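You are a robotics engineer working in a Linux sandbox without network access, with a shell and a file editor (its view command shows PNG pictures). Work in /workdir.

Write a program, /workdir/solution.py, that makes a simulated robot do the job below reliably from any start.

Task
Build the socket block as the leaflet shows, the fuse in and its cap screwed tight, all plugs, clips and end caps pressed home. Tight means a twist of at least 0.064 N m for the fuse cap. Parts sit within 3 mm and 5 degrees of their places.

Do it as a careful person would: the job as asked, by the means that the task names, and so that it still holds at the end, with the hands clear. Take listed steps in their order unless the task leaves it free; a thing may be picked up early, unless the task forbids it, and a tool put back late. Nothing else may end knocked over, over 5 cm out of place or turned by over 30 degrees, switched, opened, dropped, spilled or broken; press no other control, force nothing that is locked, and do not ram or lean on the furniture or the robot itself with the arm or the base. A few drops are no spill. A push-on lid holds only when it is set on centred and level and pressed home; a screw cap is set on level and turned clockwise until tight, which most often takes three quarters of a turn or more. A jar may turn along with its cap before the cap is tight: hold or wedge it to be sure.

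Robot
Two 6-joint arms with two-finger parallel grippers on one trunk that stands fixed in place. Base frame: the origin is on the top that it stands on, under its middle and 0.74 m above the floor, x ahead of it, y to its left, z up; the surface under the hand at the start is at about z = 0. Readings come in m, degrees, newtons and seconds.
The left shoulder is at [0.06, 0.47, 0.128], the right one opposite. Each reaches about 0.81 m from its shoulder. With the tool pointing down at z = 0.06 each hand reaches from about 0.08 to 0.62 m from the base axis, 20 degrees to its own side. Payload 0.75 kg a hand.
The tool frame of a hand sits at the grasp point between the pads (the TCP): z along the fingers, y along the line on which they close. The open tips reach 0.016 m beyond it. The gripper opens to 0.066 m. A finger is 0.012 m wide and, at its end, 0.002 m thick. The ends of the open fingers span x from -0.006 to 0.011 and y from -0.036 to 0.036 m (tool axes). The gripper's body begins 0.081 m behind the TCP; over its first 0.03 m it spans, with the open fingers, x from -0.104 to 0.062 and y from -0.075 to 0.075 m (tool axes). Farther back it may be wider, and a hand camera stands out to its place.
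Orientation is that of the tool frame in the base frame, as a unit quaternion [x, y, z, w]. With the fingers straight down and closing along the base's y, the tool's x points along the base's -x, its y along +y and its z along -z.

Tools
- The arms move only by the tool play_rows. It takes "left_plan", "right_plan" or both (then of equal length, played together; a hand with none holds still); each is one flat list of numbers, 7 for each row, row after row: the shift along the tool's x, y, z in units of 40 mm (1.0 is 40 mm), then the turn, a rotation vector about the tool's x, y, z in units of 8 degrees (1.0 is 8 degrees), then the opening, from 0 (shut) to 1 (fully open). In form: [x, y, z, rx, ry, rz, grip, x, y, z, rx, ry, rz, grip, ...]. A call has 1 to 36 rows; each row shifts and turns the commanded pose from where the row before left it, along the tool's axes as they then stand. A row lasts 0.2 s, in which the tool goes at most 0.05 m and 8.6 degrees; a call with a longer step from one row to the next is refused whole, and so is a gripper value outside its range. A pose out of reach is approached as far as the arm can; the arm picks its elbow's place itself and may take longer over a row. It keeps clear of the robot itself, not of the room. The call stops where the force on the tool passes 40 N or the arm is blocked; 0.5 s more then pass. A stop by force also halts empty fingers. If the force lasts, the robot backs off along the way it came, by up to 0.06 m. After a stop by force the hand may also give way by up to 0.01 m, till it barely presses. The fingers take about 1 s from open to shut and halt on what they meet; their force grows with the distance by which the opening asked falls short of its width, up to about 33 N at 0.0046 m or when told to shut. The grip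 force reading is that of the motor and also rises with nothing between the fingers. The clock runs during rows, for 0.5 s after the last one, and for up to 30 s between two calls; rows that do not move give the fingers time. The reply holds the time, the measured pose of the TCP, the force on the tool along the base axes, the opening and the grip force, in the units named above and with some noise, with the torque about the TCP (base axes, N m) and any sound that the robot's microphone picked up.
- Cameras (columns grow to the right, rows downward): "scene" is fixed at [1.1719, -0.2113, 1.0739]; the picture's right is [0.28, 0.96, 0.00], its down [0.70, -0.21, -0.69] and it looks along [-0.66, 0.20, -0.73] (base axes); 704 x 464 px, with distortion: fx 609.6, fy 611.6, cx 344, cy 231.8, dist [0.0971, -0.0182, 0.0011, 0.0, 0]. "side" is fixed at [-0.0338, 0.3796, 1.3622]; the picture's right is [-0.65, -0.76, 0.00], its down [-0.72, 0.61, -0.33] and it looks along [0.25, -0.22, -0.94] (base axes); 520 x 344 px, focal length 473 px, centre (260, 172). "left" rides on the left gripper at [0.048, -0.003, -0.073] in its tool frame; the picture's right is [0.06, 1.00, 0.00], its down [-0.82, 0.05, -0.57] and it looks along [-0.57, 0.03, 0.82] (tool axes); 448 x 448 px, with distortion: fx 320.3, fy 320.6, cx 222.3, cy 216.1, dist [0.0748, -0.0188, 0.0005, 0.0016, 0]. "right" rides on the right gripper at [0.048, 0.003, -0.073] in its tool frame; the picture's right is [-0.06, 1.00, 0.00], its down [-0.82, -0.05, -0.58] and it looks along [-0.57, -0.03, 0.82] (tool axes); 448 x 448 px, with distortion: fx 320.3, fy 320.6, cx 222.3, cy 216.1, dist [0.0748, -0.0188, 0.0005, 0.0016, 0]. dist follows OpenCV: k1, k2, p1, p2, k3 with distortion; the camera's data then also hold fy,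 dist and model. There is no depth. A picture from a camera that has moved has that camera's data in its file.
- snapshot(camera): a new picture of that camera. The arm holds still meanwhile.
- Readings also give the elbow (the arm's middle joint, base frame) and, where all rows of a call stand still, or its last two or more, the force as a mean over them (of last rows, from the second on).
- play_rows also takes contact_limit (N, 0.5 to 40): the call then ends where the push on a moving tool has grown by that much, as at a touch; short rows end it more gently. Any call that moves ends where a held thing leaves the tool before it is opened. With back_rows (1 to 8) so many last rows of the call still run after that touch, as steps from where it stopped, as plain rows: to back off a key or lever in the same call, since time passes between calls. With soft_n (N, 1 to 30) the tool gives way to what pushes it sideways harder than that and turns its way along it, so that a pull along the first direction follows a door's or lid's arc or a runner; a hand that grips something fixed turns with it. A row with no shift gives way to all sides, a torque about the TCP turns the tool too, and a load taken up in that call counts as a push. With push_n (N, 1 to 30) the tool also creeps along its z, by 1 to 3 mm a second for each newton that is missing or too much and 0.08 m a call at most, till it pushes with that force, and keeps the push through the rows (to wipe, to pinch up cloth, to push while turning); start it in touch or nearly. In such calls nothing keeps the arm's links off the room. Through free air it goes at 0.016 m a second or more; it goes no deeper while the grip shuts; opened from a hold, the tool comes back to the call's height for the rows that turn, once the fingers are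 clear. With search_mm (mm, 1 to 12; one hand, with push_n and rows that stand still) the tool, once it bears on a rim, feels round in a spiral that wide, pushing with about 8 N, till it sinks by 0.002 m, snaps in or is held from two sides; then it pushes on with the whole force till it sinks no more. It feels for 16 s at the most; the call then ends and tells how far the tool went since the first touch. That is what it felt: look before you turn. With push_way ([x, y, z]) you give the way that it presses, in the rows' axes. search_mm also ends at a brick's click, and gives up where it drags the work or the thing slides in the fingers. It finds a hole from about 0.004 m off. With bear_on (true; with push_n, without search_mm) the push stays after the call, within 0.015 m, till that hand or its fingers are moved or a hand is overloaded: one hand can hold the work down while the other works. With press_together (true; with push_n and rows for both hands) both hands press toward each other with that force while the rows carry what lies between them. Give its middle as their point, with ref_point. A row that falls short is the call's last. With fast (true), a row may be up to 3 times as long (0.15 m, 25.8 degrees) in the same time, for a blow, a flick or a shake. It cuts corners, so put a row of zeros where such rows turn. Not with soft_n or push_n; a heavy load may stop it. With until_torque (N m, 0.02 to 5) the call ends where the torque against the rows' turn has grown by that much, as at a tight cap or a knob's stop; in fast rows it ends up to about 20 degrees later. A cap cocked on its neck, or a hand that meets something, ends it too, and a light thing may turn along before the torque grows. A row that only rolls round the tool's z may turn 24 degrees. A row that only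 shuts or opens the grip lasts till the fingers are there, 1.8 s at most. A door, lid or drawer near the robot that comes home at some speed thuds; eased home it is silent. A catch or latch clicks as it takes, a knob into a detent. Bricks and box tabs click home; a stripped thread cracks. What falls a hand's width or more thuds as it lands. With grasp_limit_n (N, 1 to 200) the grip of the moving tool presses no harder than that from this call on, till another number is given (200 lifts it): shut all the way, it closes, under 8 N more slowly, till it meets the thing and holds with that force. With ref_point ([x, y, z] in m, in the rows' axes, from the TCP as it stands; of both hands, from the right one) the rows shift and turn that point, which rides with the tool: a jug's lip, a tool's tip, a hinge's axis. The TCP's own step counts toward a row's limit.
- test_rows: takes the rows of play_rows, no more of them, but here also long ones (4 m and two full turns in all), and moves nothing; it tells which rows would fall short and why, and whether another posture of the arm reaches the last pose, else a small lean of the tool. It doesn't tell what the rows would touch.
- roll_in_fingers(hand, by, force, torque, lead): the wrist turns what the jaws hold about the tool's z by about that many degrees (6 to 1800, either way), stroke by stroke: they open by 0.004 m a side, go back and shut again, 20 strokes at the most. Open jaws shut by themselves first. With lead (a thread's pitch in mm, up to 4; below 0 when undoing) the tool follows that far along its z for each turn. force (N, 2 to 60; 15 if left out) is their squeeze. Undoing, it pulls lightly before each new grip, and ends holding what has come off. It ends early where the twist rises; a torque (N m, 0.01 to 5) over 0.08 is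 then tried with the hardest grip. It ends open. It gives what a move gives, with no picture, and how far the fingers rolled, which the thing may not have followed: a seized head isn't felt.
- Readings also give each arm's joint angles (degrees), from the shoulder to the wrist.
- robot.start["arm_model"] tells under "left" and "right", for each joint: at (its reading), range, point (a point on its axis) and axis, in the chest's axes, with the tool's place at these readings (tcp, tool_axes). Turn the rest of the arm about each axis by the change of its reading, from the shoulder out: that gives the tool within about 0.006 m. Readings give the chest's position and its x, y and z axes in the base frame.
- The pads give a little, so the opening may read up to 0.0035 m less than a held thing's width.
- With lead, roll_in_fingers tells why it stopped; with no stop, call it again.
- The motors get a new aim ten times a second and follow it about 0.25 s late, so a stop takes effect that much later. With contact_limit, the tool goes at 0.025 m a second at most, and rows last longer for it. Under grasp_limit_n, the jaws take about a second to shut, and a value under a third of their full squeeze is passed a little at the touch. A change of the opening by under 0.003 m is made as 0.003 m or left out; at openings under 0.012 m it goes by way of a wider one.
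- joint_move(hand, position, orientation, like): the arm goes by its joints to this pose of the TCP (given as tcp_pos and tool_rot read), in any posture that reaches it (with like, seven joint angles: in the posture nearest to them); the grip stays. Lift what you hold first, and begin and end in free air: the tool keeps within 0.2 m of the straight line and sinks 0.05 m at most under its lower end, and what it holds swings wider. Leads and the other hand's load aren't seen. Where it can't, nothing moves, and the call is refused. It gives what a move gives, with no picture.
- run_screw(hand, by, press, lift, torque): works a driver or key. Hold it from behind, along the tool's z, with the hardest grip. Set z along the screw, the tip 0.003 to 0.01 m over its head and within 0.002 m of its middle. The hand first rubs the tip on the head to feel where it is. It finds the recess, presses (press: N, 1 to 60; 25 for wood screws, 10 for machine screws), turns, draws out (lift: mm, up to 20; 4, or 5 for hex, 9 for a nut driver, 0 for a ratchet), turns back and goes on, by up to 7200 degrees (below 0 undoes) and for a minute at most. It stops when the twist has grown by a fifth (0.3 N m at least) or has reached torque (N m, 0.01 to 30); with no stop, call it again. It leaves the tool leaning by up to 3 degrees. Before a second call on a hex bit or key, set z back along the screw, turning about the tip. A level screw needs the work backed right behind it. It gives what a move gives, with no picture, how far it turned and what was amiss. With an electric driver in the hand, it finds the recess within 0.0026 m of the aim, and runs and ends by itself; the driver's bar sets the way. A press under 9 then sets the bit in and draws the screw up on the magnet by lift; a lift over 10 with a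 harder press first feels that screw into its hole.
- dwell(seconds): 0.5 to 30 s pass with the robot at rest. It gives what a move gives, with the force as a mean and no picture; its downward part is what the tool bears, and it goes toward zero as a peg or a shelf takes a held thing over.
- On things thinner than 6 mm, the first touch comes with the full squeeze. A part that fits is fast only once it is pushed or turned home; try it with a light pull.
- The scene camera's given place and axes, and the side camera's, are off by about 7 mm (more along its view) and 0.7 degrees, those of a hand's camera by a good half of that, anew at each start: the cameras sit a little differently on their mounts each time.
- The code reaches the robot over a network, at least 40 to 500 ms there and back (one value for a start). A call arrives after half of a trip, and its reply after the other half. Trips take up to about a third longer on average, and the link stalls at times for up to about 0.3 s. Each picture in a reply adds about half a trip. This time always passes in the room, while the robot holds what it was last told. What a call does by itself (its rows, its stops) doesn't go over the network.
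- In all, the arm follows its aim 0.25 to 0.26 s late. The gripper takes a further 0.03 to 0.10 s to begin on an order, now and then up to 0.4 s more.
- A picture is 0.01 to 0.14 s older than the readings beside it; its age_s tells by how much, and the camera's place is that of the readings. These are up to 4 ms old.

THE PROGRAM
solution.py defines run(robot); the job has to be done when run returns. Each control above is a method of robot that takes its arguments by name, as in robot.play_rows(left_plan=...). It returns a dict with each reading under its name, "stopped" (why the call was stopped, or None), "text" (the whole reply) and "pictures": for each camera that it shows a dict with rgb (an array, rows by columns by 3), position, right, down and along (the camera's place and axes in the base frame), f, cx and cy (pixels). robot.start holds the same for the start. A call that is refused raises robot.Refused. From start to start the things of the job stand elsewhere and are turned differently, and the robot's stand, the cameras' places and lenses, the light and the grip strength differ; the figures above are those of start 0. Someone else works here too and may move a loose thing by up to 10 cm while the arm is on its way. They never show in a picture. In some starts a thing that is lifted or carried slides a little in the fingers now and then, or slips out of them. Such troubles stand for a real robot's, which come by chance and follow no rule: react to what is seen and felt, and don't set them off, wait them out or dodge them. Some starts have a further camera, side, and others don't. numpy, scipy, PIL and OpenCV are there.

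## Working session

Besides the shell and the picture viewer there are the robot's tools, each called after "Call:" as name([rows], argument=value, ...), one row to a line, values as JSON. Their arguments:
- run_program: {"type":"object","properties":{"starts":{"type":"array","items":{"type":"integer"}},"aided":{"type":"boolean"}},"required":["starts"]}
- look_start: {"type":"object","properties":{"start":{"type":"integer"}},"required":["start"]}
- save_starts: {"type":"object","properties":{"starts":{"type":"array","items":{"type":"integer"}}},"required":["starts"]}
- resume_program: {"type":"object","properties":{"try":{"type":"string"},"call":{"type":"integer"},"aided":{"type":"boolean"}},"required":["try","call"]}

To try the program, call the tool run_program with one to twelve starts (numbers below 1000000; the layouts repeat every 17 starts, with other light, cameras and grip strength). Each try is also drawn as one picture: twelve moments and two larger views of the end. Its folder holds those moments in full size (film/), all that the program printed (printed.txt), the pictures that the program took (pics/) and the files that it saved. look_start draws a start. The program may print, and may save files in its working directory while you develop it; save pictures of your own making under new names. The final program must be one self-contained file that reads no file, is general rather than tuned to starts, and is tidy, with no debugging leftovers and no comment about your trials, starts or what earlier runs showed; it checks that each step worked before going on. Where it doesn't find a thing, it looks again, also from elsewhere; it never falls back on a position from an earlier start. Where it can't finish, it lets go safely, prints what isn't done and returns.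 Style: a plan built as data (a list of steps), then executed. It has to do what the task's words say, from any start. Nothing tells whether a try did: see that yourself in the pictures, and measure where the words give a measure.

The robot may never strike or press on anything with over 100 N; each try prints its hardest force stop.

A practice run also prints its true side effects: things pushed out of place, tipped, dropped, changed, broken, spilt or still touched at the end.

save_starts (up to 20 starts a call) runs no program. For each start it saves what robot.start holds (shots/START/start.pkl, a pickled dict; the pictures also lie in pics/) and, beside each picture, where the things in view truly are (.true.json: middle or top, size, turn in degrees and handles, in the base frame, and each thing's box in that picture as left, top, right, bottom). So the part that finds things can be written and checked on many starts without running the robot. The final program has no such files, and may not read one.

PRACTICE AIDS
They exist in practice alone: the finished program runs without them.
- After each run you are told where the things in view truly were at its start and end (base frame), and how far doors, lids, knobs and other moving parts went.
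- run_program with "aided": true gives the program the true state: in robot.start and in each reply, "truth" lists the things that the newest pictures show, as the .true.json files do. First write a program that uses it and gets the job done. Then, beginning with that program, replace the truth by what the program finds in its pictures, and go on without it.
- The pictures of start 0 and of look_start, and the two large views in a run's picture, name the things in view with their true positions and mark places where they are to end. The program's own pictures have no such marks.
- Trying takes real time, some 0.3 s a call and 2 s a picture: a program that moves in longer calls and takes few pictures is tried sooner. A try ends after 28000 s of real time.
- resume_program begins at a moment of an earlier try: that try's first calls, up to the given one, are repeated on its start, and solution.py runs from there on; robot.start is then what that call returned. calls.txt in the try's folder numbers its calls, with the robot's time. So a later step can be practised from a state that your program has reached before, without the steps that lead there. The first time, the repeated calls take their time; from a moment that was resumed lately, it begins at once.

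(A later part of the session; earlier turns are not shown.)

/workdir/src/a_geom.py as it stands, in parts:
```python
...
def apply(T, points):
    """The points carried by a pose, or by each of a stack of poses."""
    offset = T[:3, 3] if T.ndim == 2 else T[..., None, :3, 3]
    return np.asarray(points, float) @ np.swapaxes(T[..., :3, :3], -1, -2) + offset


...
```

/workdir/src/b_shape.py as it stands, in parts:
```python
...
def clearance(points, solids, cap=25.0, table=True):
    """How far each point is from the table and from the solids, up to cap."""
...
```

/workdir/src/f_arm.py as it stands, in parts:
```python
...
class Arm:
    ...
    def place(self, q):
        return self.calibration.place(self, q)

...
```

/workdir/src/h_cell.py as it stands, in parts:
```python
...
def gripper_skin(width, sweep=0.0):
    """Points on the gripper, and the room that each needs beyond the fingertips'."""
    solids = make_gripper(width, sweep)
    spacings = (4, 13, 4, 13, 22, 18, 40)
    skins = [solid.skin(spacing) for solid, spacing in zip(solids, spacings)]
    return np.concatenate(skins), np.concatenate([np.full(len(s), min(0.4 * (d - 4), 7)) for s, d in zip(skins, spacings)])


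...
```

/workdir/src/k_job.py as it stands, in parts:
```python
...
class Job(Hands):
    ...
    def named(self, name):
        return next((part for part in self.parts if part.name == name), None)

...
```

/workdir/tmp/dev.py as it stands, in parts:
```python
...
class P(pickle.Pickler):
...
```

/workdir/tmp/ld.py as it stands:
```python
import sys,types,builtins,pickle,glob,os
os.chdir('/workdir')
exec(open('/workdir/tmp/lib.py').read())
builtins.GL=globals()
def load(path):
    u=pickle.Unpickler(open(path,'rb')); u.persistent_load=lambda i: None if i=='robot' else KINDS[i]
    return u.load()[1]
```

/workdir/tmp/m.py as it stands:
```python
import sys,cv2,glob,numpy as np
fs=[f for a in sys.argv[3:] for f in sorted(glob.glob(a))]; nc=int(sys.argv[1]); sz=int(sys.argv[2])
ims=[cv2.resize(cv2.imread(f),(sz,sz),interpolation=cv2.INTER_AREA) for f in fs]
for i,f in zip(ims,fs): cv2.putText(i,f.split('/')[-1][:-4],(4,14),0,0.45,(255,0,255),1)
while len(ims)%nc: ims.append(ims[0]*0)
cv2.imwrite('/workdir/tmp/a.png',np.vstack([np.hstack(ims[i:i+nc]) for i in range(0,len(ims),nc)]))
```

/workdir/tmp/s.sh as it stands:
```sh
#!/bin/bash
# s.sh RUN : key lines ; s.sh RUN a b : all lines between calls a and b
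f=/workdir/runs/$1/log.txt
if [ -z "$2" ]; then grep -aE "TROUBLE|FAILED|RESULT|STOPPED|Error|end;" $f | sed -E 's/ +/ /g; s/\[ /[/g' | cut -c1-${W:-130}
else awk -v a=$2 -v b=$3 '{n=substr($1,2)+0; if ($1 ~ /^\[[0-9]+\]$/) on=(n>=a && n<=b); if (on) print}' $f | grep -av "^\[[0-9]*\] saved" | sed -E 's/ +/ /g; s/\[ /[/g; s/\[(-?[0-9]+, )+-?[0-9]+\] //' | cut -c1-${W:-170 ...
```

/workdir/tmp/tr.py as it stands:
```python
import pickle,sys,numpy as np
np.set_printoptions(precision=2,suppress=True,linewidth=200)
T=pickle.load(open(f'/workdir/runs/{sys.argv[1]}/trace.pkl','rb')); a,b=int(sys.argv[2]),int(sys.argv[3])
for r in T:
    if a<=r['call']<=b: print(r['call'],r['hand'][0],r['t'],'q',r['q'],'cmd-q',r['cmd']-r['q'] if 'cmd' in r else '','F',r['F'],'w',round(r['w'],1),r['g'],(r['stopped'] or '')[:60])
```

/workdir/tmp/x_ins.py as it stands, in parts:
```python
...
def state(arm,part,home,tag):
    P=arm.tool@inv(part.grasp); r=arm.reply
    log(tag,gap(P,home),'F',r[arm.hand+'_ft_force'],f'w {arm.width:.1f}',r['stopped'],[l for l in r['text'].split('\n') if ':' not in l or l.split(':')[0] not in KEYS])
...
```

View /workdir/tmp/a.png

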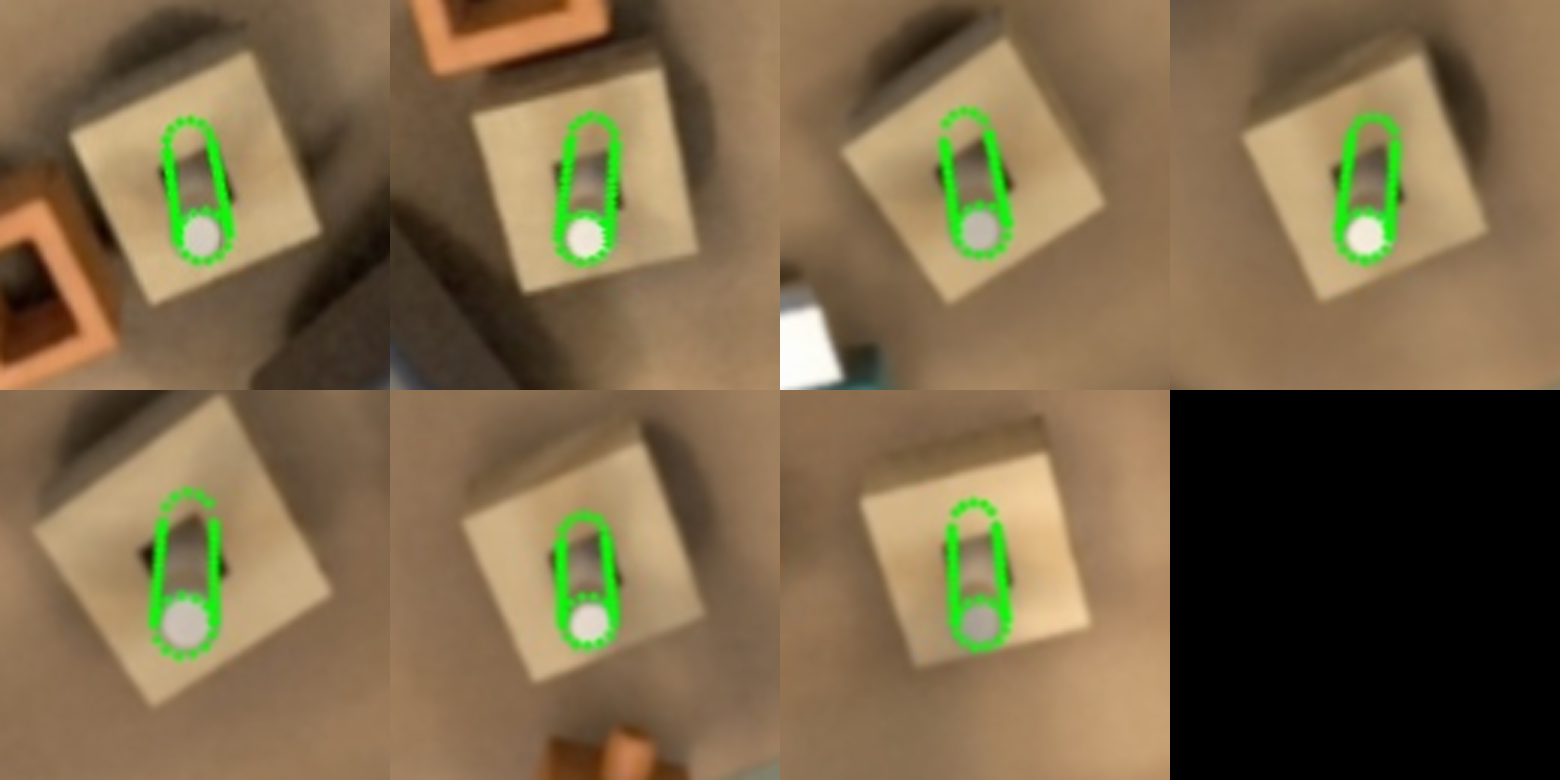

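```bash
cd /workdir; W=150 tmp/s.sh 021_start13; W=170 tmp/s.sh 021_start13 170 240 | cut -c1-170 | head -40; W=150 tmp/s.sh 021_start3 | tail -12;  W=150 tmp/s.sh 021_start7
```

```text
[90] TROUBLE the right camera finds no place to look from
[92] TROUBLE the right camera finds no place to look from
[94] TROUBLE the right camera finds no place to look from
[96] TROUBLE the right camera finds no place to look from
[97] FAILED end cap
[152] RESULT switch module [-0.14 2.94 0.21 -0.45 -0.28 0.23]
[218] TROUBLE the white outlet is no longer where it was
[225] TROUBLE the white outlet is no longer where it was
[232] TROUBLE the white outlet is no longer where it was
[239] TROUBLE the white outlet is no longer where it was
[240] FAILED white outlet
[241] end; robot time 471.1 cpu 67
[172] lowered white outlet [0.24 0.12 1.06 -0.09 0.18 -0.23]
[176] regrasp <fill 0.52 edges 0.66/210 q 1.84 lead 0> [1.83 0. 5.19 -0. 0.69 -0. ] width 40.9 rail [-0.21 -0.04 0.15]
[180] on pad 0.0 [-0.33 -2.72 -0.15 -0.05 0.02 0.05]
[181] slide to -169.1 0.0 0.5 [-1.47 -3.98 0.6 -0.94 -0.22 0.35] [12.7, -33.1, -1.1]
[182] slide to -164.1 0.0 1 [-1.27 -4.99 4.22 -1.11 -0.2 0.55] [11.4, -33.8, -1.0]
[183] slide to -179.1 -1.2 0.5 [-0.49 -0.22 3.73 -0.21 -0.16 -0.13] [-9.8, 22.9, -1.6]
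[192] on pad 0.6 [0.48 -3.51 3.15 -0.39 -0.13 0.13]
[193] slide to -169.1 0.6 0.5 [-1.07 -0.82 2.99 -0.47 -0.08 0.22] [10.3, -26.2, 3.1]
[194] slide to -164.1 0.6 1 [-1.27 -4.39 4.2 -1.05 -0.3 0.48] [13.8, -33.7, 1.7]
[195] slide to -144.0 0 1.0 [-2.48 -4.47 12.21 -1.71 -0.36 0.74] [8.8, -25.3, 6.8]
[196] slide to -124.2 0 1.7 [-0.33 0.37 9.68 -0.64 -0.37 0.36] [5.8, -18.2, 7.0]
[197] slide to -99.1 0 1.7 [4.23 5.44 3.64 0.12 -0.75 0.08] [6.6, -14.8, 4.7]
[198] slide to -68.6 0 1.7 [4.47 5.85 3.78 0.32 -0.84 0.05] [7.0, -13.3, 3.5]
[199] slide to -37.6 0 1.7 [4.27 5.53 3.56 0.26 -0.84 0.14] [7.8, -12.6, 3.4]
[200] slide to -7.0 0 1.7 [4.06 5.88 3.18 0.22 -1.16 0.26] [7.2, -10.1, 2.8]
[201] slide to 24.0 0 1.7 [4.11 6.31 3.12 0.32 -1.14 0.53] [8.8, -10.6, 4.2]
[202] slide to 55.4 0 1.7 [4.55 5.8 3.01 0.24 -1.05 0.27] [6.8, -9.2, 3.1]
[203] slide to 79.8 0 1.7 [4.09 5.72 2.58 0.03 -0.99 0.66] [10.9, -10.2, 3.8]
[204] slide to 79.8 0 1.7 [3.92 1.54 2.67 -0.54 -0.68 1.03] [0.4, 11.4, 4.4]
[205] slide to 79.8 0 1.7 [3.96 1.25 2.69 -0.7 -0.69 1.04] [1.3, 9.8, 5.1]
[206] slide to 79.8 0 2.4 [3.91 -0.3 2.29 -0.85 -0.84 1.07] [6.3, 5.6, 4.4]
[207] slide to 79.8 0 3.0999999999999996 [4.69 5.61 0.69 0.75 -1.25 -0.62] [1.9, -4.7, 6.6]
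[208] slide to 79.8 0 3.8 [3.69 -0.93 1.25 -1.09 -0.4 1.35] [8.3, 8.2, 1.6]
[209] slide to 79.8 0 3.8 [5.3 8.97 -1.26 1.31 -0.99 -0.41] [-0.5, -3.5, 6.6]
[216] measure white outlet [-0.25 -0.48 -0.08 0.01 -0.13 0.04] <fill -0.08 edges 0.29/219 q 0.50 lead 0> at [5.5 88.33 36.34] -90.0 rail [-0.48 0.79 0.08]
[216] direct 1.2088765 left
[218] before grasp white outlet [0.21 -0.14 0.08 0.08 0.07 -0.57] <fill -0.29 edges 0.22/113 q 0.16 lead 0> <cam 0.75/496 ok 2.7>
[218] TROUBLE the white outlet is no longer where it was
[223] measure white outlet [-0.45 0.65 -0.17 -0. -0.13 -0.34] <fill -0.10 edges 0.32/230 q 0.55 lead 0> at [5.35 89.3 36.25] -90.4 rail [-0.69 0.96 -0.03]
[223] direct 1.2089086 left
[225] before grasp white outlet [-0.2 0.14 0.05 0.09 0.05 -0.58] <fill -0.35 edges 0.27/110 q 0.18 lead 0> <cam 0.75/496 ok 2.0>
[225] TROUBLE the white outlet is no longer where it was
[230] measure white outlet [-0.6 -0.07 -0.18 0.01 -0.16 -0.32] <fill -0.13 edges 0.32/232 q 0.51 lead 0> at [5.3 88.55 36.23] -90.4 rail [-0.88 0.99 -0.09]
[230] direct 1.208929 left
[232] before grasp white outlet [-0.02 -0.12 0.07 0.08 -0.01 -0.27] <fill -0.24 edges 0.26/111 q 0.28 lead 0> <cam 0.74/501 ok 2.2>
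[232] TROUBLE the white outlet is no longer where it was
[237] measure white outlet [-0.5 0.48 -0.17 -0. -0.11 -0.09] <fill -0.06 edges 0.30/232 q 0.54 lead 0> at [5.43 89.08 36.24] -90.2 rail [-0.89 1. -0.07]
[237] direct 1.2089318 left
[239] before grasp white outlet [0.12 -0.22 0.09 0.06 -0.01 -0.89] <fill -0.27 edges 0.23/113 q 0.20 lead 0> <cam 0.76/495 ok 2.2>
[239] TROUBLE the white outlet is no longer where it was
[147] RESULT end cap True [-0.84 0.18 0.87 0.09 0.2 -0.06]
[230] RESULT switch module [-0.09 0.37 -0.25 -0.03 -0.11 0.01]
[344] RESULT white outlet [0.09 0.27 -0.08 -0.04 -0.03 -0.02]
[421] RESULT grey outlet [0.57 0.35 4.47 -0.17 -0.04 -0.04]
[435] TROUBLE the left hand did not get the red outlet
[477] STOPPED right stopped in row 8 (right hand): the held thing left the tool; the commanded pose is now the measured one
[478] TROUBLE the red outlet slipped out of the right hand
[496] TROUBLE the red outlet is no longer where it was
[516] STOPPED right stopped in row 8 (right hand): the held thing left the tool; the commanded pose is now the measured one
[517] TROUBLE the red outlet slipped out of the right hand
[518] FAILED red outlet
[520] end; robot time 898.8 cpu 90
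[81] RESULT end cap True [-0.83 0.08 0.9 0.23 -0.08 0.36]
[147] RESULT switch module [0.12 0.25 0.12 0.22 0.04 0.62]
[231] RESULT white outlet [-0.11 -0.1 -0.13 -0.07 0.03 -0.07]
[277] RESULT grey outlet [0.36 0.48 1.01 -0.05 -0.01 0.03]
[386] RESULT red outlet [0.2 0.19 0.46 0.52 -0.27 -0.06]
[424] RESULT charger module [0.45 0.21 0.16 -0.08 -0.31 0.03]
[494] RESULT data module [0.55 -0.55 0.48 -0.15 -0.14 0.09]
[515] STOPPED left stopped in row 5 (left hand): the force on the tool passed its limit at 40 N (the readings are from after the stop) (hand on the ot
[519] TROUBLE the left camera finds no place to look from
[521] TROUBLE the left camera finds no place to look from
[523] TROUBLE the left camera finds no place to look from
[525] TROUBLE the left camera finds no place to look from
[526] FAILED end cap
[597] TROUBLE the fuse is nowhere to be seen
[607] TROUBLE the fuse is no longer where it was
[620] TROUBLE no way to take the fuse to its place
[632] TROUBLE no way to take the fuse to its place
[632] FAILED fuse
[649] TROUBLE the right hand did not get the fuse cap
[667] TROUBLE the right hand did not get the fuse cap
[741] TROUBLE the right hand did not get the fuse cap
[760] STOPPED right stopped in row 1 (right hand): the force on the tool passed its limit at 40 N (the readings are from after the stop); the commande
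[762] STOPPED right stopped in row 1 (right hand): the force on the tool passed its limit at 43 N (the readings are from after the stop); the commande
[764] TROUBLE the right hand did not get the fuse cap
[765] FAILED fuse cap
[876] RESULT clip True [-0.63 0.41 -0.12 0.38 1.22 1. ]
[950] RESULT clip True [-0.34 0.11 -0.08 0.42 4.57 -0.42]
[991] TROUBLE the outlet tester finds no way into its place
[1091] STOPPED right stopped in row 2 (right hand): the force on the tool passed its limit at 40 N (the readings are from after the stop); the command
[1094] TROUBLE the outlet tester does not go home
[1106] TROUBLE the outlet tester finds no way into its place
[1117] TROUBLE the outlet tester finds no way into its place
[1118] FAILED outlet tester
[1120] STOPPED right stopped in row 5 (right hand): the force on the tool passed its limit at 40 N (the readings are from after the stop); the command
[1123] STOPPED right stopped in row 3 (right hand): the force on the tool passed its limit at 40 N (the readings are from after the stop); the command
[1123] end; robot time 2207.8 cpu 194
```

```bash
cd /workdir; W=170 tmp/s.sh 021_start13 153 171 | cut -c1-170; ls runs/021_start13/v01[5-9]* runs/021_start13/v021*; python3 tmp/m.py 3 520 runs/021_start13/v016[0-9]*inspect* runs/021_start13/v0216* runs/021_start13/v0218*; python3 tmp/tr.py 021_start13 170 183
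```

```text
[158] confirm white outlet [-0.01 0.14 0.01 0.02 -0. 0.23] <fill 0.81 edges 0.87/292 q 2.55 lead 66>
[158] plan white outlet 3.2 [('pick', 'left', 15), ('fit', 'left', 15)]
[160] before grasp white outlet [-0.17 0.23 -0.13 -0.19 0.27 -0.13] <fill 0.78 edges 0.75/182 q 2.27 lead 0> <cam 0.79/109 ok 0.4>
[162] at grasp white outlet [-0.3 0.09 -0.88 0.05 -0.01 -0.28] sweep 7.0 width 56.3
[163] closed 40.9 of 41.6 [-0.75 0.65 -0.31 0.2 0.23 0.17]
[165] inspect 1 white outlet [-0.33 0.08 0.08 -0.06 0.99 0.02] share 0.60 of 204 width 40.9 <cam 0.78/53 ok 0.7>
[165] plan white outlet 2.6 [('fit', 'left', 15)]
[167] inspect 1 white outlet [-0.2 0.01 0.18 0.08 0.85 -0.04] share 0.66 of 203 width 40.9 <cam 0.89/247 ok 0.9>
runs/021_start13/v0152_8_measure.jpg
runs/021_start13/v0152_9_measure.jpg
runs/021_start13/v0158_0_confirm.jpg
runs/021_start13/v0158_1_confirm.jpg
runs/021_start13/v0160_2_before.jpg
runs/021_start13/v0165_3_inspect.jpg
runs/021_start13/v0167_4_inspect.jpg
runs/021_start13/v0216_5_measure.jpg
runs/021_start13/v0216_6_measure.jpg
runs/021_start13/v0218_7_before.jpg
170 l 342.3 q [-64.94 -24.03  24.2   -3.26  77.17  28.86] cmd-q [-0.   -0.25  1.44 -0.   -1.54 -0.35] F [-4.5, 10.4, 0.6] w 40.9 33.2 
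171 l 343.2 q [-64.93 -23.95  24.07  -3.23  77.12  28.86] cmd-q [-0.03 -0.81  1.75  0.07 -1.35 -0.36] F [3.1, -5.4, 2.1] w 40.9 33.2 
172 l 344.1 q [-64.93 -23.95  24.1   -3.23  77.08  28.87] cmd-q [-0.03 -1.22  1.88  0.19 -1.18 -0.36] F [0.7, -0.3, -0.5] w 40.9 32.9 
173 l 344.9 q [-64.94 -23.93  23.24  -3.14  77.71  28.81] cmd-q [ 0.18 -1.4   1.6  -0.52 -1.55  0.14] F [-7.7, 17.1, -4.5] w 40.9 33.1 
174 l 346.0 q [-64.9  -23.81  23.15  -3.28  77.64  28.94] cmd-q [ 0.14 -1.52  1.69 -0.39 -1.48  0.01] F [-6.7, 15.5, -3.5] w 47.0 0.0 
176 l 347.8 q [-64.93 -24.03  23.54  -3.26  77.11  28.77] cmd-q [ 0.18 -1.3   1.3  -0.41 -0.94  0.19] F [9.5, -19.9, 5.8] w 40.9 33.0 
177 l 348.7 q [-64.78 -26.49  27.9   -3.45  75.18  29.22] cmd-q [ 0.36 -2.87  1.95 -0.51 -1.4   0.16] F [10.6, -23.7, 0.4] w 40.9 33.1 
178 l 349.6 q [-64.73 -26.97  28.98  -3.55  74.44  29.32] cmd-q [ 0.33 -2.64  1.43 -0.22 -0.91 -0.16] F [11.2, -24.2, 1.0] w 40.9 32.6 
179 l 350.4 q [-64.72 -26.94  28.87  -3.25  74.85  29.03] cmd-q [ 0.28 -0.9   0.38 -0.33 -0.7  -0.05] F [-3.4, 6.3, -2.0] w 40.9 33.0 
180 l 351.3 q [-64.68 -27.26  29.76  -3.47  74.1   29.22] cmd-q [ 0.27 -2.1   1.12 -0.41 -0.84  0.2 ] F [9.8, -24.5, 1.4] w 40.9 33.0 
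181 l 352.5 q [-64.54 -30.01  34.99  -3.76  70.72  29.53] cmd-q [ 0.77 -2.2   1.27 -0.01  0.36  0.64] F [12.7, -33.1, -1.1] w 40.9 33.0 
182 l 353.8 q [-64.32 -31.39  36.92  -3.89  70.04  29.65] cmd-q [ 0.96 -2.2   2.01  0.37  0.    0.93] F [11.4, -33.8, -1.0] w 41.2 32.8 
183 l 355.0 q [-64.88 -27.28  29.08  -3.36  74.57  29.13] cmd-q [ 0.01  0.2   0.53 -0.43 -0.85 -0.14] F [-9.8, 22.9, -1.6] w 40.9 32.8 
```

View /workdir/tmp/a.png

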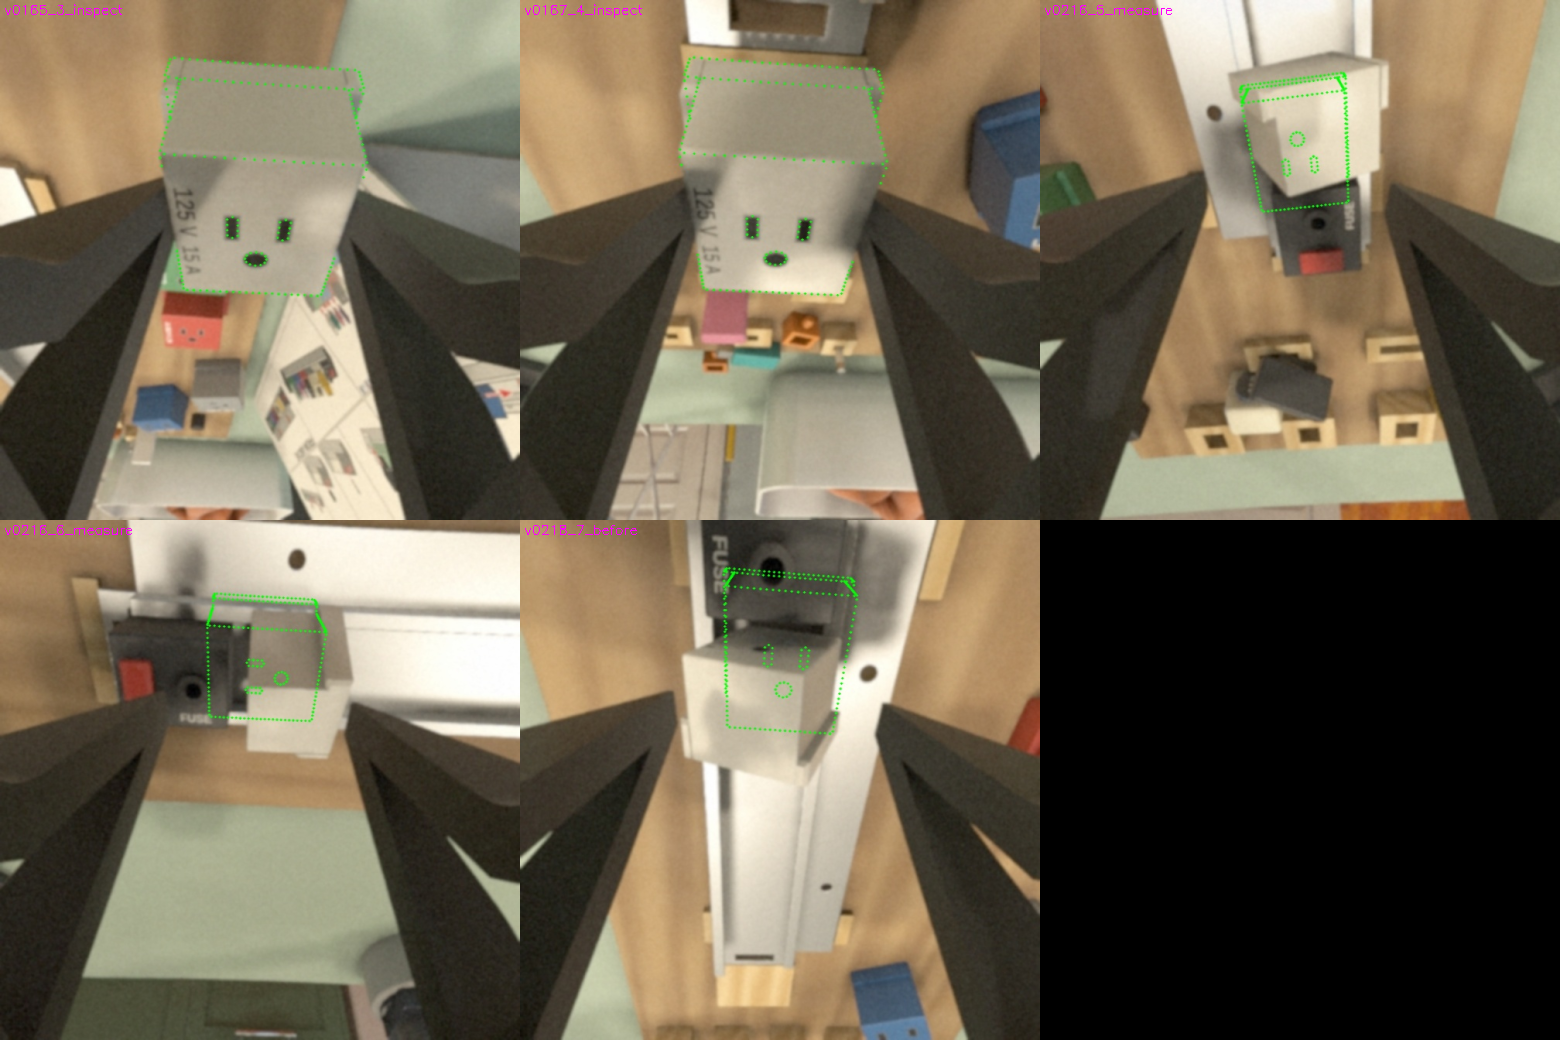

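```bash
cd /workdir; W=330 tmp/s.sh 021_start7 508 519 | cut -c1-330; python3 tmp/tr.py 021_start7 511 517 | cut -c1-150; W=170 tmp/s.sh 021_start0 1038 1045;  python3 tmp/tr.py 021_start0 1028 1043 | cut -c1-70 | tail -12; W=170 tmp/s.sh 021_start7 640 668
```

```text
[508] inspect 1 end cap [0. 0.01 -0.28 0.01 0.82 0.09] share 0.89 of 131 width 57.0 <cam 0.87/356 ok 1.5>
[510] hand over end cap [-0.34 1.33 -0.92 -0.22 -0.16 0.3 ] share 0.85 of 70 <cam 0.88/242 ok 0.9> [0.85, 0.8, 0.35, 0.63, 0.83]
[512] at grasp end cap [0.41 -0.08 -0.27 -0.2 0.23 -0.05] sweep 4.5 width 65.9
[513] closed 60.2 of 57.6 [1.6 -0.79 0.82 -0.22 0.07 -0.09]
[515] STOPPED left stopped in row 5 (left hand): the force on the tool passed its limit at 40 N (the readings are from after the stop) (hand on the other arm); the commanded pose is now the measured one
[518] inspect 1 end cap [-0.48 -0.26 -1.41 -0.29 -3.04 1. ] share 0.93 of 80 width 57.0 <cam 0.92/187 ok 0.9>
[518] plan end cap 0.0 [('fit', 'right', 3)]
[519] TROUBLE the left camera finds no place to look from
511 r 939.7 q [ 54.12 -81.91  82.38   8.19  55.85 -27.04] cmd-q [ 0.27  0.5   0.63 -0.27 -0.51  0.45] F [1.9, 1.0, 4.9] w 65.9 0.0 
512 r 941.0 q [ 54.6  -79.67  83.18   8.3   52.79 -27.37] cmd-q [ 0.21  0.62  0.32 -0.07 -0.13  0.12] F [1.4, 1.3, 5.6] w 65.9 0.1 
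513 r 946.8 q [ 54.75 -79.64  83.33   8.38  52.67 -27.28] cmd-q [ 0.07  0.58  0.17 -0.15 -0.01  0.02] F [0.0, -1.9, 2.6] w 60.2 24.0 
514 l 947.9 q [ -54.48  -58.25   65.91  -44.42   47.1  -107.62] cmd-q [-0.21  0.38 -0.43 -0.27 -0.18 -0.11] F [0.9, 0.5, 0.9] w 64.6 0.0 
515 l 949.5 q [ -53.69  -61.45   69.08  -45.57   49.77 -107.91] cmd-q [0. 0. 0. 0. 0. 0.] F [-7.9, 10.9, -3.7] w 64.6 0.0 stopped in row 5 (left hand)
517 l 954.1 q [-22.24 -87.57  80.9   -1.22  96.89  -0.59] cmd-q [ 0.3  -1.12 -0.35  1.3   1.36  0.85] F [9.3, -3.8, 5.0] w 64.6 0.0 
[1038] pressed clip True [0.63 0.14 0.99 -0.72 0.89 0.72]
[1040] inspect 2 clip [0.71 0.45 -0.27 -0.03 1.33 -0.07] share 0.87 of 50 width 17.0 <cam 1.00/12 UNTRUSTED 0.1> <cam 0.91/266 ok 0.7>
[1040] seen [-0.29 0.42 0.35 -0.68 2.25 0.8 ]
[1042] TROUBLE no free way for the left arm
[1043] TROUBLE no free way for the left arm
[1044] TROUBLE no free way for the left arm
[1044] TROUBLE no free way for the left arm
[1044] FAILED clip
[1044] === step 12 outlet tester t 1738.7 19:03:18
1029 l 1722.7 q [-64.84 -29.66  34.74  14.79  77.05 -64.39] cmd-q [ 0.
1030 r 1726.8 q [  26.35  -55.46   66.23   37.07   81.88 -100.72] cmd-
1033 l 1728.0 q [-64.56 -28.93  33.29  13.5   78.17 -63.36] cmd-q [ 0.
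1034 l 1729.0 q [-64.43 -28.39  34.26  13.31  76.95 -63.74] cmd-q [ 0.
1035 l 1729.7 q [-64.41 -28.39  34.88  13.29  76.24 -63.87] cmd-q [ 0.
1036 l 1730.5 q [-64.4  -28.04  34.96  13.38  75.94 -64.19] cmd-q [ 0.
1037 l 1731.5 q [-64.   -28.12  35.41  12.33  75.27 -64.17] cmd-q [-0.
1038 l 1732.2 q [-63.99 -28.18  35.47  12.34  75.27 -64.28] cmd-q [ 0.
1041 l 1733.7 q [-64.   -28.11  35.32  12.32  75.34 -64.16] cmd-q [ 0.
1042 l 1735.0 q [-64.7  -30.36  31.31  12.15  81.89 -63.7 ] cmd-q [-0.
1043 l 1736.9 q [-64.72 -29.78  24.68  12.05  88.1  -62.77] cmd-q [ 0.
[642] confirm fuse cap [-0.37 -0. 0.02 0. -0. 179.51] <fill 0.60 edges 0.82/112 q 2.24 lead 12>
[642] plan fuse cap 6.7 [('pick', 'right', 15), ('pass', 'right', 42), ('fit', 'left', 0)]
[644] before grasp fuse cap [0.06 0.38 0.05 0.01 0.02 0.2 ] <fill 0.87 edges 0.82/29 q 2.51 lead 0> <cam 0.98/58 ok 2.3>
[647] BLOCKED right [14.85 -8.9 20.27 -2.28 -2.61 0.45] [2.6, 0.3, 3.2]
[648] at grasp fuse cap [14.5 -22.4 0.97 -5.38 -1.87 1.13] sweep 7.0 width 35.2
[649] TROUBLE the right hand did not get the fuse cap
[655] measure switch module [-0.43 0.18 -0.03 -0.02 -0.04 -0.1 ] <fill 0.39 edges 0.77/255 q 1.92 lead 0> at [-0.11 126.33 38.7 ] -90.4 rail [-0.83 0.69 -0.03]
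[660] confirm fuse cap [5.19 25.31 -0. -0. -0. -14.72] <fill 0.55 edges 0.84/91 q 2.24 lead 3>
[660] plan fuse cap 6.8 [('pick', 'right', 0), ('pass', 'right', 42), ('fit', 'left', 1)]
[662] before grasp fuse cap [0. -0.09 0.13 0. 0.01 0.12] <fill 0.63 edges 0.84/54 q 2.31 lead 0> <cam 0.84/44 ok 0.5>
[665] BLOCKED right [9.36 -8.35 11.76 -2.3 -1.73 0.8 ] [-4.6, -2.1, 2.1]
[666] at grasp fuse cap [20.86 -22.11 2.11 -4.93 -2.4 0.95] sweep 7.0 width 35.5
[667] TROUBLE the right hand did not get the fuse cap
```

```bash
cd /workdir; export OMP_NUM_THREADS=1; cat > tmp/c1.py <<'E'
exec(open('/workdir/tmp/ld.py').read())
job=load('runs/021_start7/s8.pkl'); tr=pickle.load(open('runs/021_start7/trace.pkl','rb'))
print(job.named('fuse cap').T[:3,3],job.calibration.base[:3,3],job.calibration.state[:,18:])
for r in tr:
    if 643<=r['call']<=648 or 661<=r['call']<=666 or 757<=r['call']<=762:
        arm=job.arms[r['hand']=='right']; T=arm.place(r['q'])
        pts,pad=gripper_skin(round(r['w'])); P=apply(T,pts)
        c=[clearance(P,[s],100,False) for s in job.clutter]; k=np.argmin([x.min() for x in c])
        print(r['call'],r['hand'][0],T[:3,3],'x',T[:3,0],'z',T[:3,2],k,c[k].min().round(1),pts[c[k].argmin()],P[c[k].argmin()],r['F'])
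E
python3 tmp/c1.py; python3 tmp/m.py 3 520 runs/021_start7/v0642* runs/021_start7/v0644* runs/021_start7/v0660* runs/021_start7/v0662*
```

```text
[ 234.34 -359.22   10.45] [-300.12    0.45    0.  ] [[-16.25  17.63   2.55  -0.31   0.03  -0.46]
 [-16.35  12.64   0.95   0.1    0.02   0.25]]
643 r [ 238.69 -347.13   55.55] x [-0.95  0.07  0.3 ] z [-0.3   0.06 -0.95] 1 31.0 [-104.  -75. -117.] [ 366.16 -435.95  132.96] [-13.5, -3.0, -1.0]
645 r [ 230.27 -350.81   22.58] x [-0.95  0.05  0.31] z [-0.3   0.06 -0.95] 1 28.1 [-104.  -75. -135.] [ 364.91 -439.16  116.03] [4.3, 0.2, 4.2]
646 r [ 229.56 -350.79   20.23] x [-0.95  0.06  0.31] z [-0.31  0.06 -0.95] 1 27.7 [-104.  -75. -135.] [ 363.69 -439.69  113.89] [-17.4, -3.4, -1.0]
647 r [ 230.76 -350.6    20.26] x [-0.95  0.06  0.3 ] z [-0.3   0.06 -0.95] 1 28.4 [-104.  -75. -135.] [ 364.95 -438.99  114.32] [2.6, 0.3, 3.2]
648 r [ 225.53 -336.76   18.66] x [-0.95  0.05  0.3 ] z [-0.29  0.11 -0.95] 1 35.7 [-104.  -75. -135.] [ 357.32 -431.88  109.49] [28.6, -0.5, 6.9]
661 r [ 230.23 -327.57   51.73] x [-0.95  0.32  0.07] z [-0.06  0.03 -1.  ] 1 32.5 [-104.  -75.  -81.] [ 309.37 -434.33  124.82] [-0.7, -0.4, 2.2]
663 r [ 237.29 -325.33   29.85] x [-0.95  0.32  0.04] z [-0.02  0.04 -1.  ] 1 32.8 [-104.  -75.  -99.] [ 313.84 -434.13  122.28] [4.0, 1.1, 3.4]
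664 r [ 237.89 -328.85   33.64] x [-0.94  0.33  0.03] z [-0.02  0.04 -1.  ] 1 28.8 [-104.  -75.  -99.] [ 313.06 -437.98  126.82] [13.6, 4.0, -1.2]
665 r [ 236.58 -327.83   28.78] x [-0.94  0.33  0.04] z [-0.03  0.04 -1.  ] 1 30.2 [-104.  -75.  -99.] [ 312.92 -436.8   121.2 ] [-4.6, -2.1, 2.1]
666 r [ 225.1  -314.08   18.43] x [-0.94  0.33  0.07] z [-0.04  0.09 -1.  ] 0 36.3 [ 20.5  75.  -81. ] [ 234.05 -243.85  105.57] [18.9, 0.1, 3.0]
757 r [  -9.19 -331.31   83.45] x [-1.   -0.04 -0.07] z [ 0.02  0.74 -0.68] 1 6.9 [ -21.  -75. -117.] [  15.82 -467.25  108.93] [2.5, 0.6, 3.0]
759 r [  -0.62 -300.83   69.84] x [-0.99 -0.02 -0.1 ] z [ 0.05  0.75 -0.66] 1 16.1 [  -0.25  -75.   -135.  ] [  -0.69 -451.83  102.25] [-13.5, -11.0, 28.0]
760 r [  -0.48 -299.96   70.43] x [-1.   -0.01 -0.09] z [ 0.05  0.76 -0.65] 1 16.8 [  -0.25  -75.   -135.  ] [  -1.46 -451.17  101.81] [-2.1, -0.2, 4.4]
761 r [   2.44 -305.43   70.  ] x [-1.   -0.03 -0.08] z [ 0.03  0.73 -0.69] 1 12.7 [  -0.25  -75.   -135.  ] [   4.65 -455.03  108.28] [-19.3, 10.4, 31.0]
762 r [   2.58 -305.16   71.83] x [-1.   -0.03 -0.08] z [ 0.03  0.73 -0.68] 1 12.6 [  -0.25  -75.   -135.  ] [   4.34 -455.04  109.01] [-2.6, 1.9, 3.1]
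```

View /workdir/tmp/a.png

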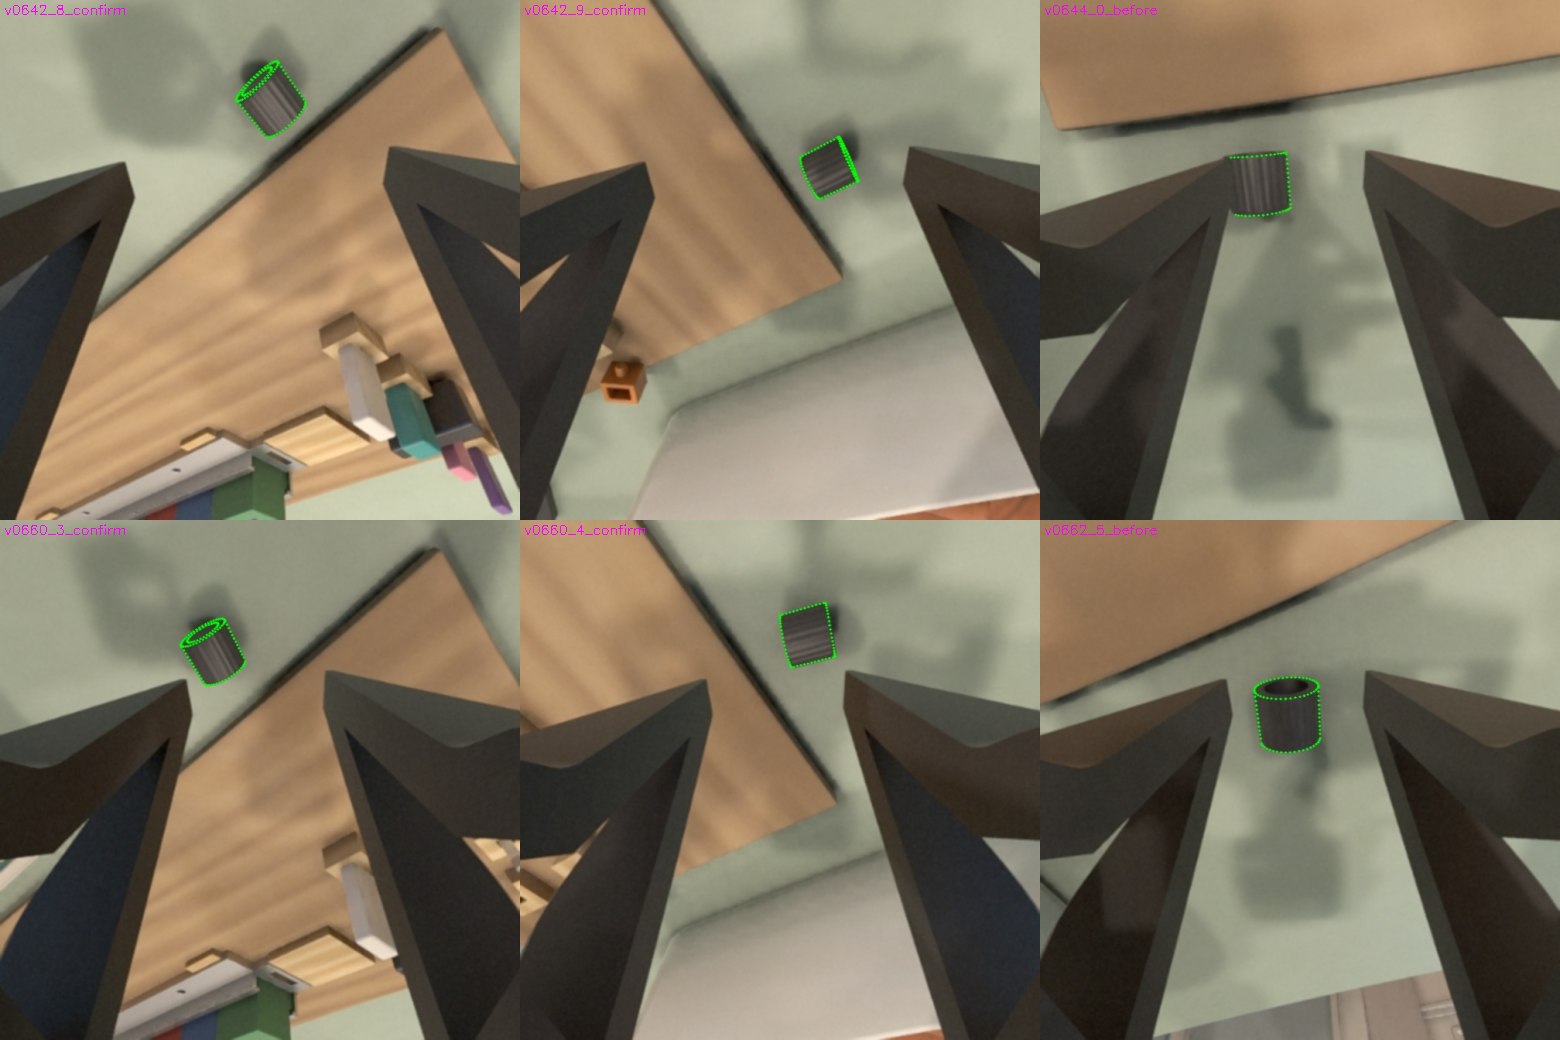

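```bash
cd /workdir; python3 tmp/tr.py 021_start7 513 668 | grep " r " | awk 'NR<9 || NR%5==0' | cut -c1-140;  W=170 tmp/s.sh 021_start7 519 545
```

```text
513 r 946.8 q [ 54.75 -79.64  83.33   8.38  52.67 -27.28] cmd-q [ 0.07  0.58  0.17 -0.15 -0.01  0.02] F [0.0, -1.9, 2.6] w 60.2 24.0 
519 r 959.6 q [ 51.68 -66.    90.01  -2.98  67.17 -36.16] cmd-q [-0.58  2.59  1.16 -2.16 -0.79 -0.99] F [0.9, -16.0, 25.8] w 57.0 24.0 
520 r 961.6 q [ 52.99 -67.94  86.73  -0.82  71.45 -35.85] cmd-q [-1.67 -1.04  0.14 -2.89  0.93 -0.79] F [0.3, -1.7, -6.3] w 57.0 24.0 
521 r 966.6 q [ 51.34 -64.11  91.11  -3.37  66.29 -36.65] cmd-q [-0.85  1.28  0.72 -2.42 -0.33 -1.3 ] F [1.9, -10.6, 10.8] w 57.0 24.0 
522 r 968.6 q [ 52.37 -66.27  88.26  -1.39  70.38 -36.98] cmd-q [-1.7  -1.06 -0.07 -3.16  1.21 -0.7 ] F [1.1, -0.9, -6.0] w 57.0 24.1 
523 r 973.5 q [ 51.2  -63.58  90.46  -3.72  66.66 -36.81] cmd-q [-1.03  0.83  1.22 -2.64 -0.5  -1.55] F [2.3, -10.2, 11.1] w 57.0 23.9 
524 r 975.5 q [ 52.14 -65.77  87.66  -1.88  70.53 -37.03] cmd-q [-1.82 -1.26  0.13 -2.98  1.37 -1.2 ] F [-0.5, -1.0, -6.9] w 57.0 24.0 
525 r 980.5 q [ 51.15 -63.91  90.63  -3.51  66.55 -37.36] cmd-q [-1.19  0.89  1.34 -2.85 -0.43 -1.31] F [2.5, -5.7, 8.1] w 57.0 23.8 
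527 r 984.4 q [ 52.52 -68.37  85.07  -0.16  74.82 -38.09] cmd-q [-1.69 -0.72 -0.42 -2.94  1.51 -0.54] F [-0.4, -0.8, -5.3] w 57.0 23.9 
532 r 997.4 q [ 20.19 -88.41  82.24   2.84  97.65  -0.22] cmd-q [ 0.43  0.48 -3.78 -4.34  1.96  0.3 ] F [0.1, 0.0, -6.5] w 65.9 0.0 
569 r 1082.6 q [  1.37 -70.43  66.03   7.8   85.05 153.88] cmd-q [ 0.44  2.02 -6.   -4.14  2.33  0.62] F [-8.3, 0.9, -3.6] w 65.9 0.2 
579 r 1096.7 q [ 64.21 -66.02  55.51  12.86 107.27  69.39] cmd-q [-0.43  0.98  0.19 -2.37  0.99 -0.58] F [-4.7, -11.8, -7.2] w 65.9 0.0 
589 r 1113.8 q [  25.58  -77.06   73.22   -5.95   83.07 -152.99] cmd-q [-0.22  0.26 -2.99 -3.83  1.8  -1.09] F [10.1, 6.5, 4.4] w 65.9 0.2 
643 r 1315.8 q [ 10.7  -29.02  35.04   4.16 101.92  16.95] cmd-q [-1.38  3.3  -9.31 -4.15  5.29 -1.29] F [-13.5, -3.0, -1.0] w 34.9 0.0 
649 r 1321.6 q [ 11.44 -31.36  42.6   10.84  97.39  16.32] cmd-q [-1.32  1.75 -7.34 -4.17  4.16  0.21] F [-14.4, -2.3, -2.5] w 34.9 0.0 
661 r 1361.2 q [ 14.59 -41.87  57.77   0.25  78.51  34.23] cmd-q [-1.4   1.16 -4.34 -4.23  2.49 -0.56] F [-0.7, -0.4, 2.2] w 34.9 0.1 
667 r 1367.1 q [ 15.58 -45.04  63.18   7.18  75.    34.08] cmd-q [-1.18 -0.86 -4.64 -4.3   2.69  0.45] F [-2.2, 0.4, -5.6] w 34.9 0.0 
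[519] TROUBLE the left camera finds no place to look from
[520] plan end cap 0.0 [('fit', 'right', 3)]
[521] TROUBLE the left camera finds no place to look from
[522] plan end cap 0.0 [('fit', 'right', 3)]
[523] TROUBLE the left camera finds no place to look from
[524] plan end cap 0.0 [('fit', 'right', 3)]
[525] TROUBLE the left camera finds no place to look from
[526] FAILED end cap
[531] === step 8 fuse t 995.9 18:57:30
[537] measure switch module [-0.09 0.68 -0.01 -0.01 -0.11 -0.94] <fill 0.31 edges 0.73/300 q 1.77 lead 0> at [-0.28 126.42 38.11] -90.4 rail [-0.32 0.66 -0.01]
[542] confirm fuse [0.14 0.02 -1.13 1.16 -2.86 -0.15] <fill -0.48 edges 0.88/26 q 1.28 lead 100>
[544] confirm fuse [-0.14 -0.1 0.24 -2.31 0.22 -0.3 ] <fill -0.47 edges 0.79/38 q 1.10 lead 100>
```

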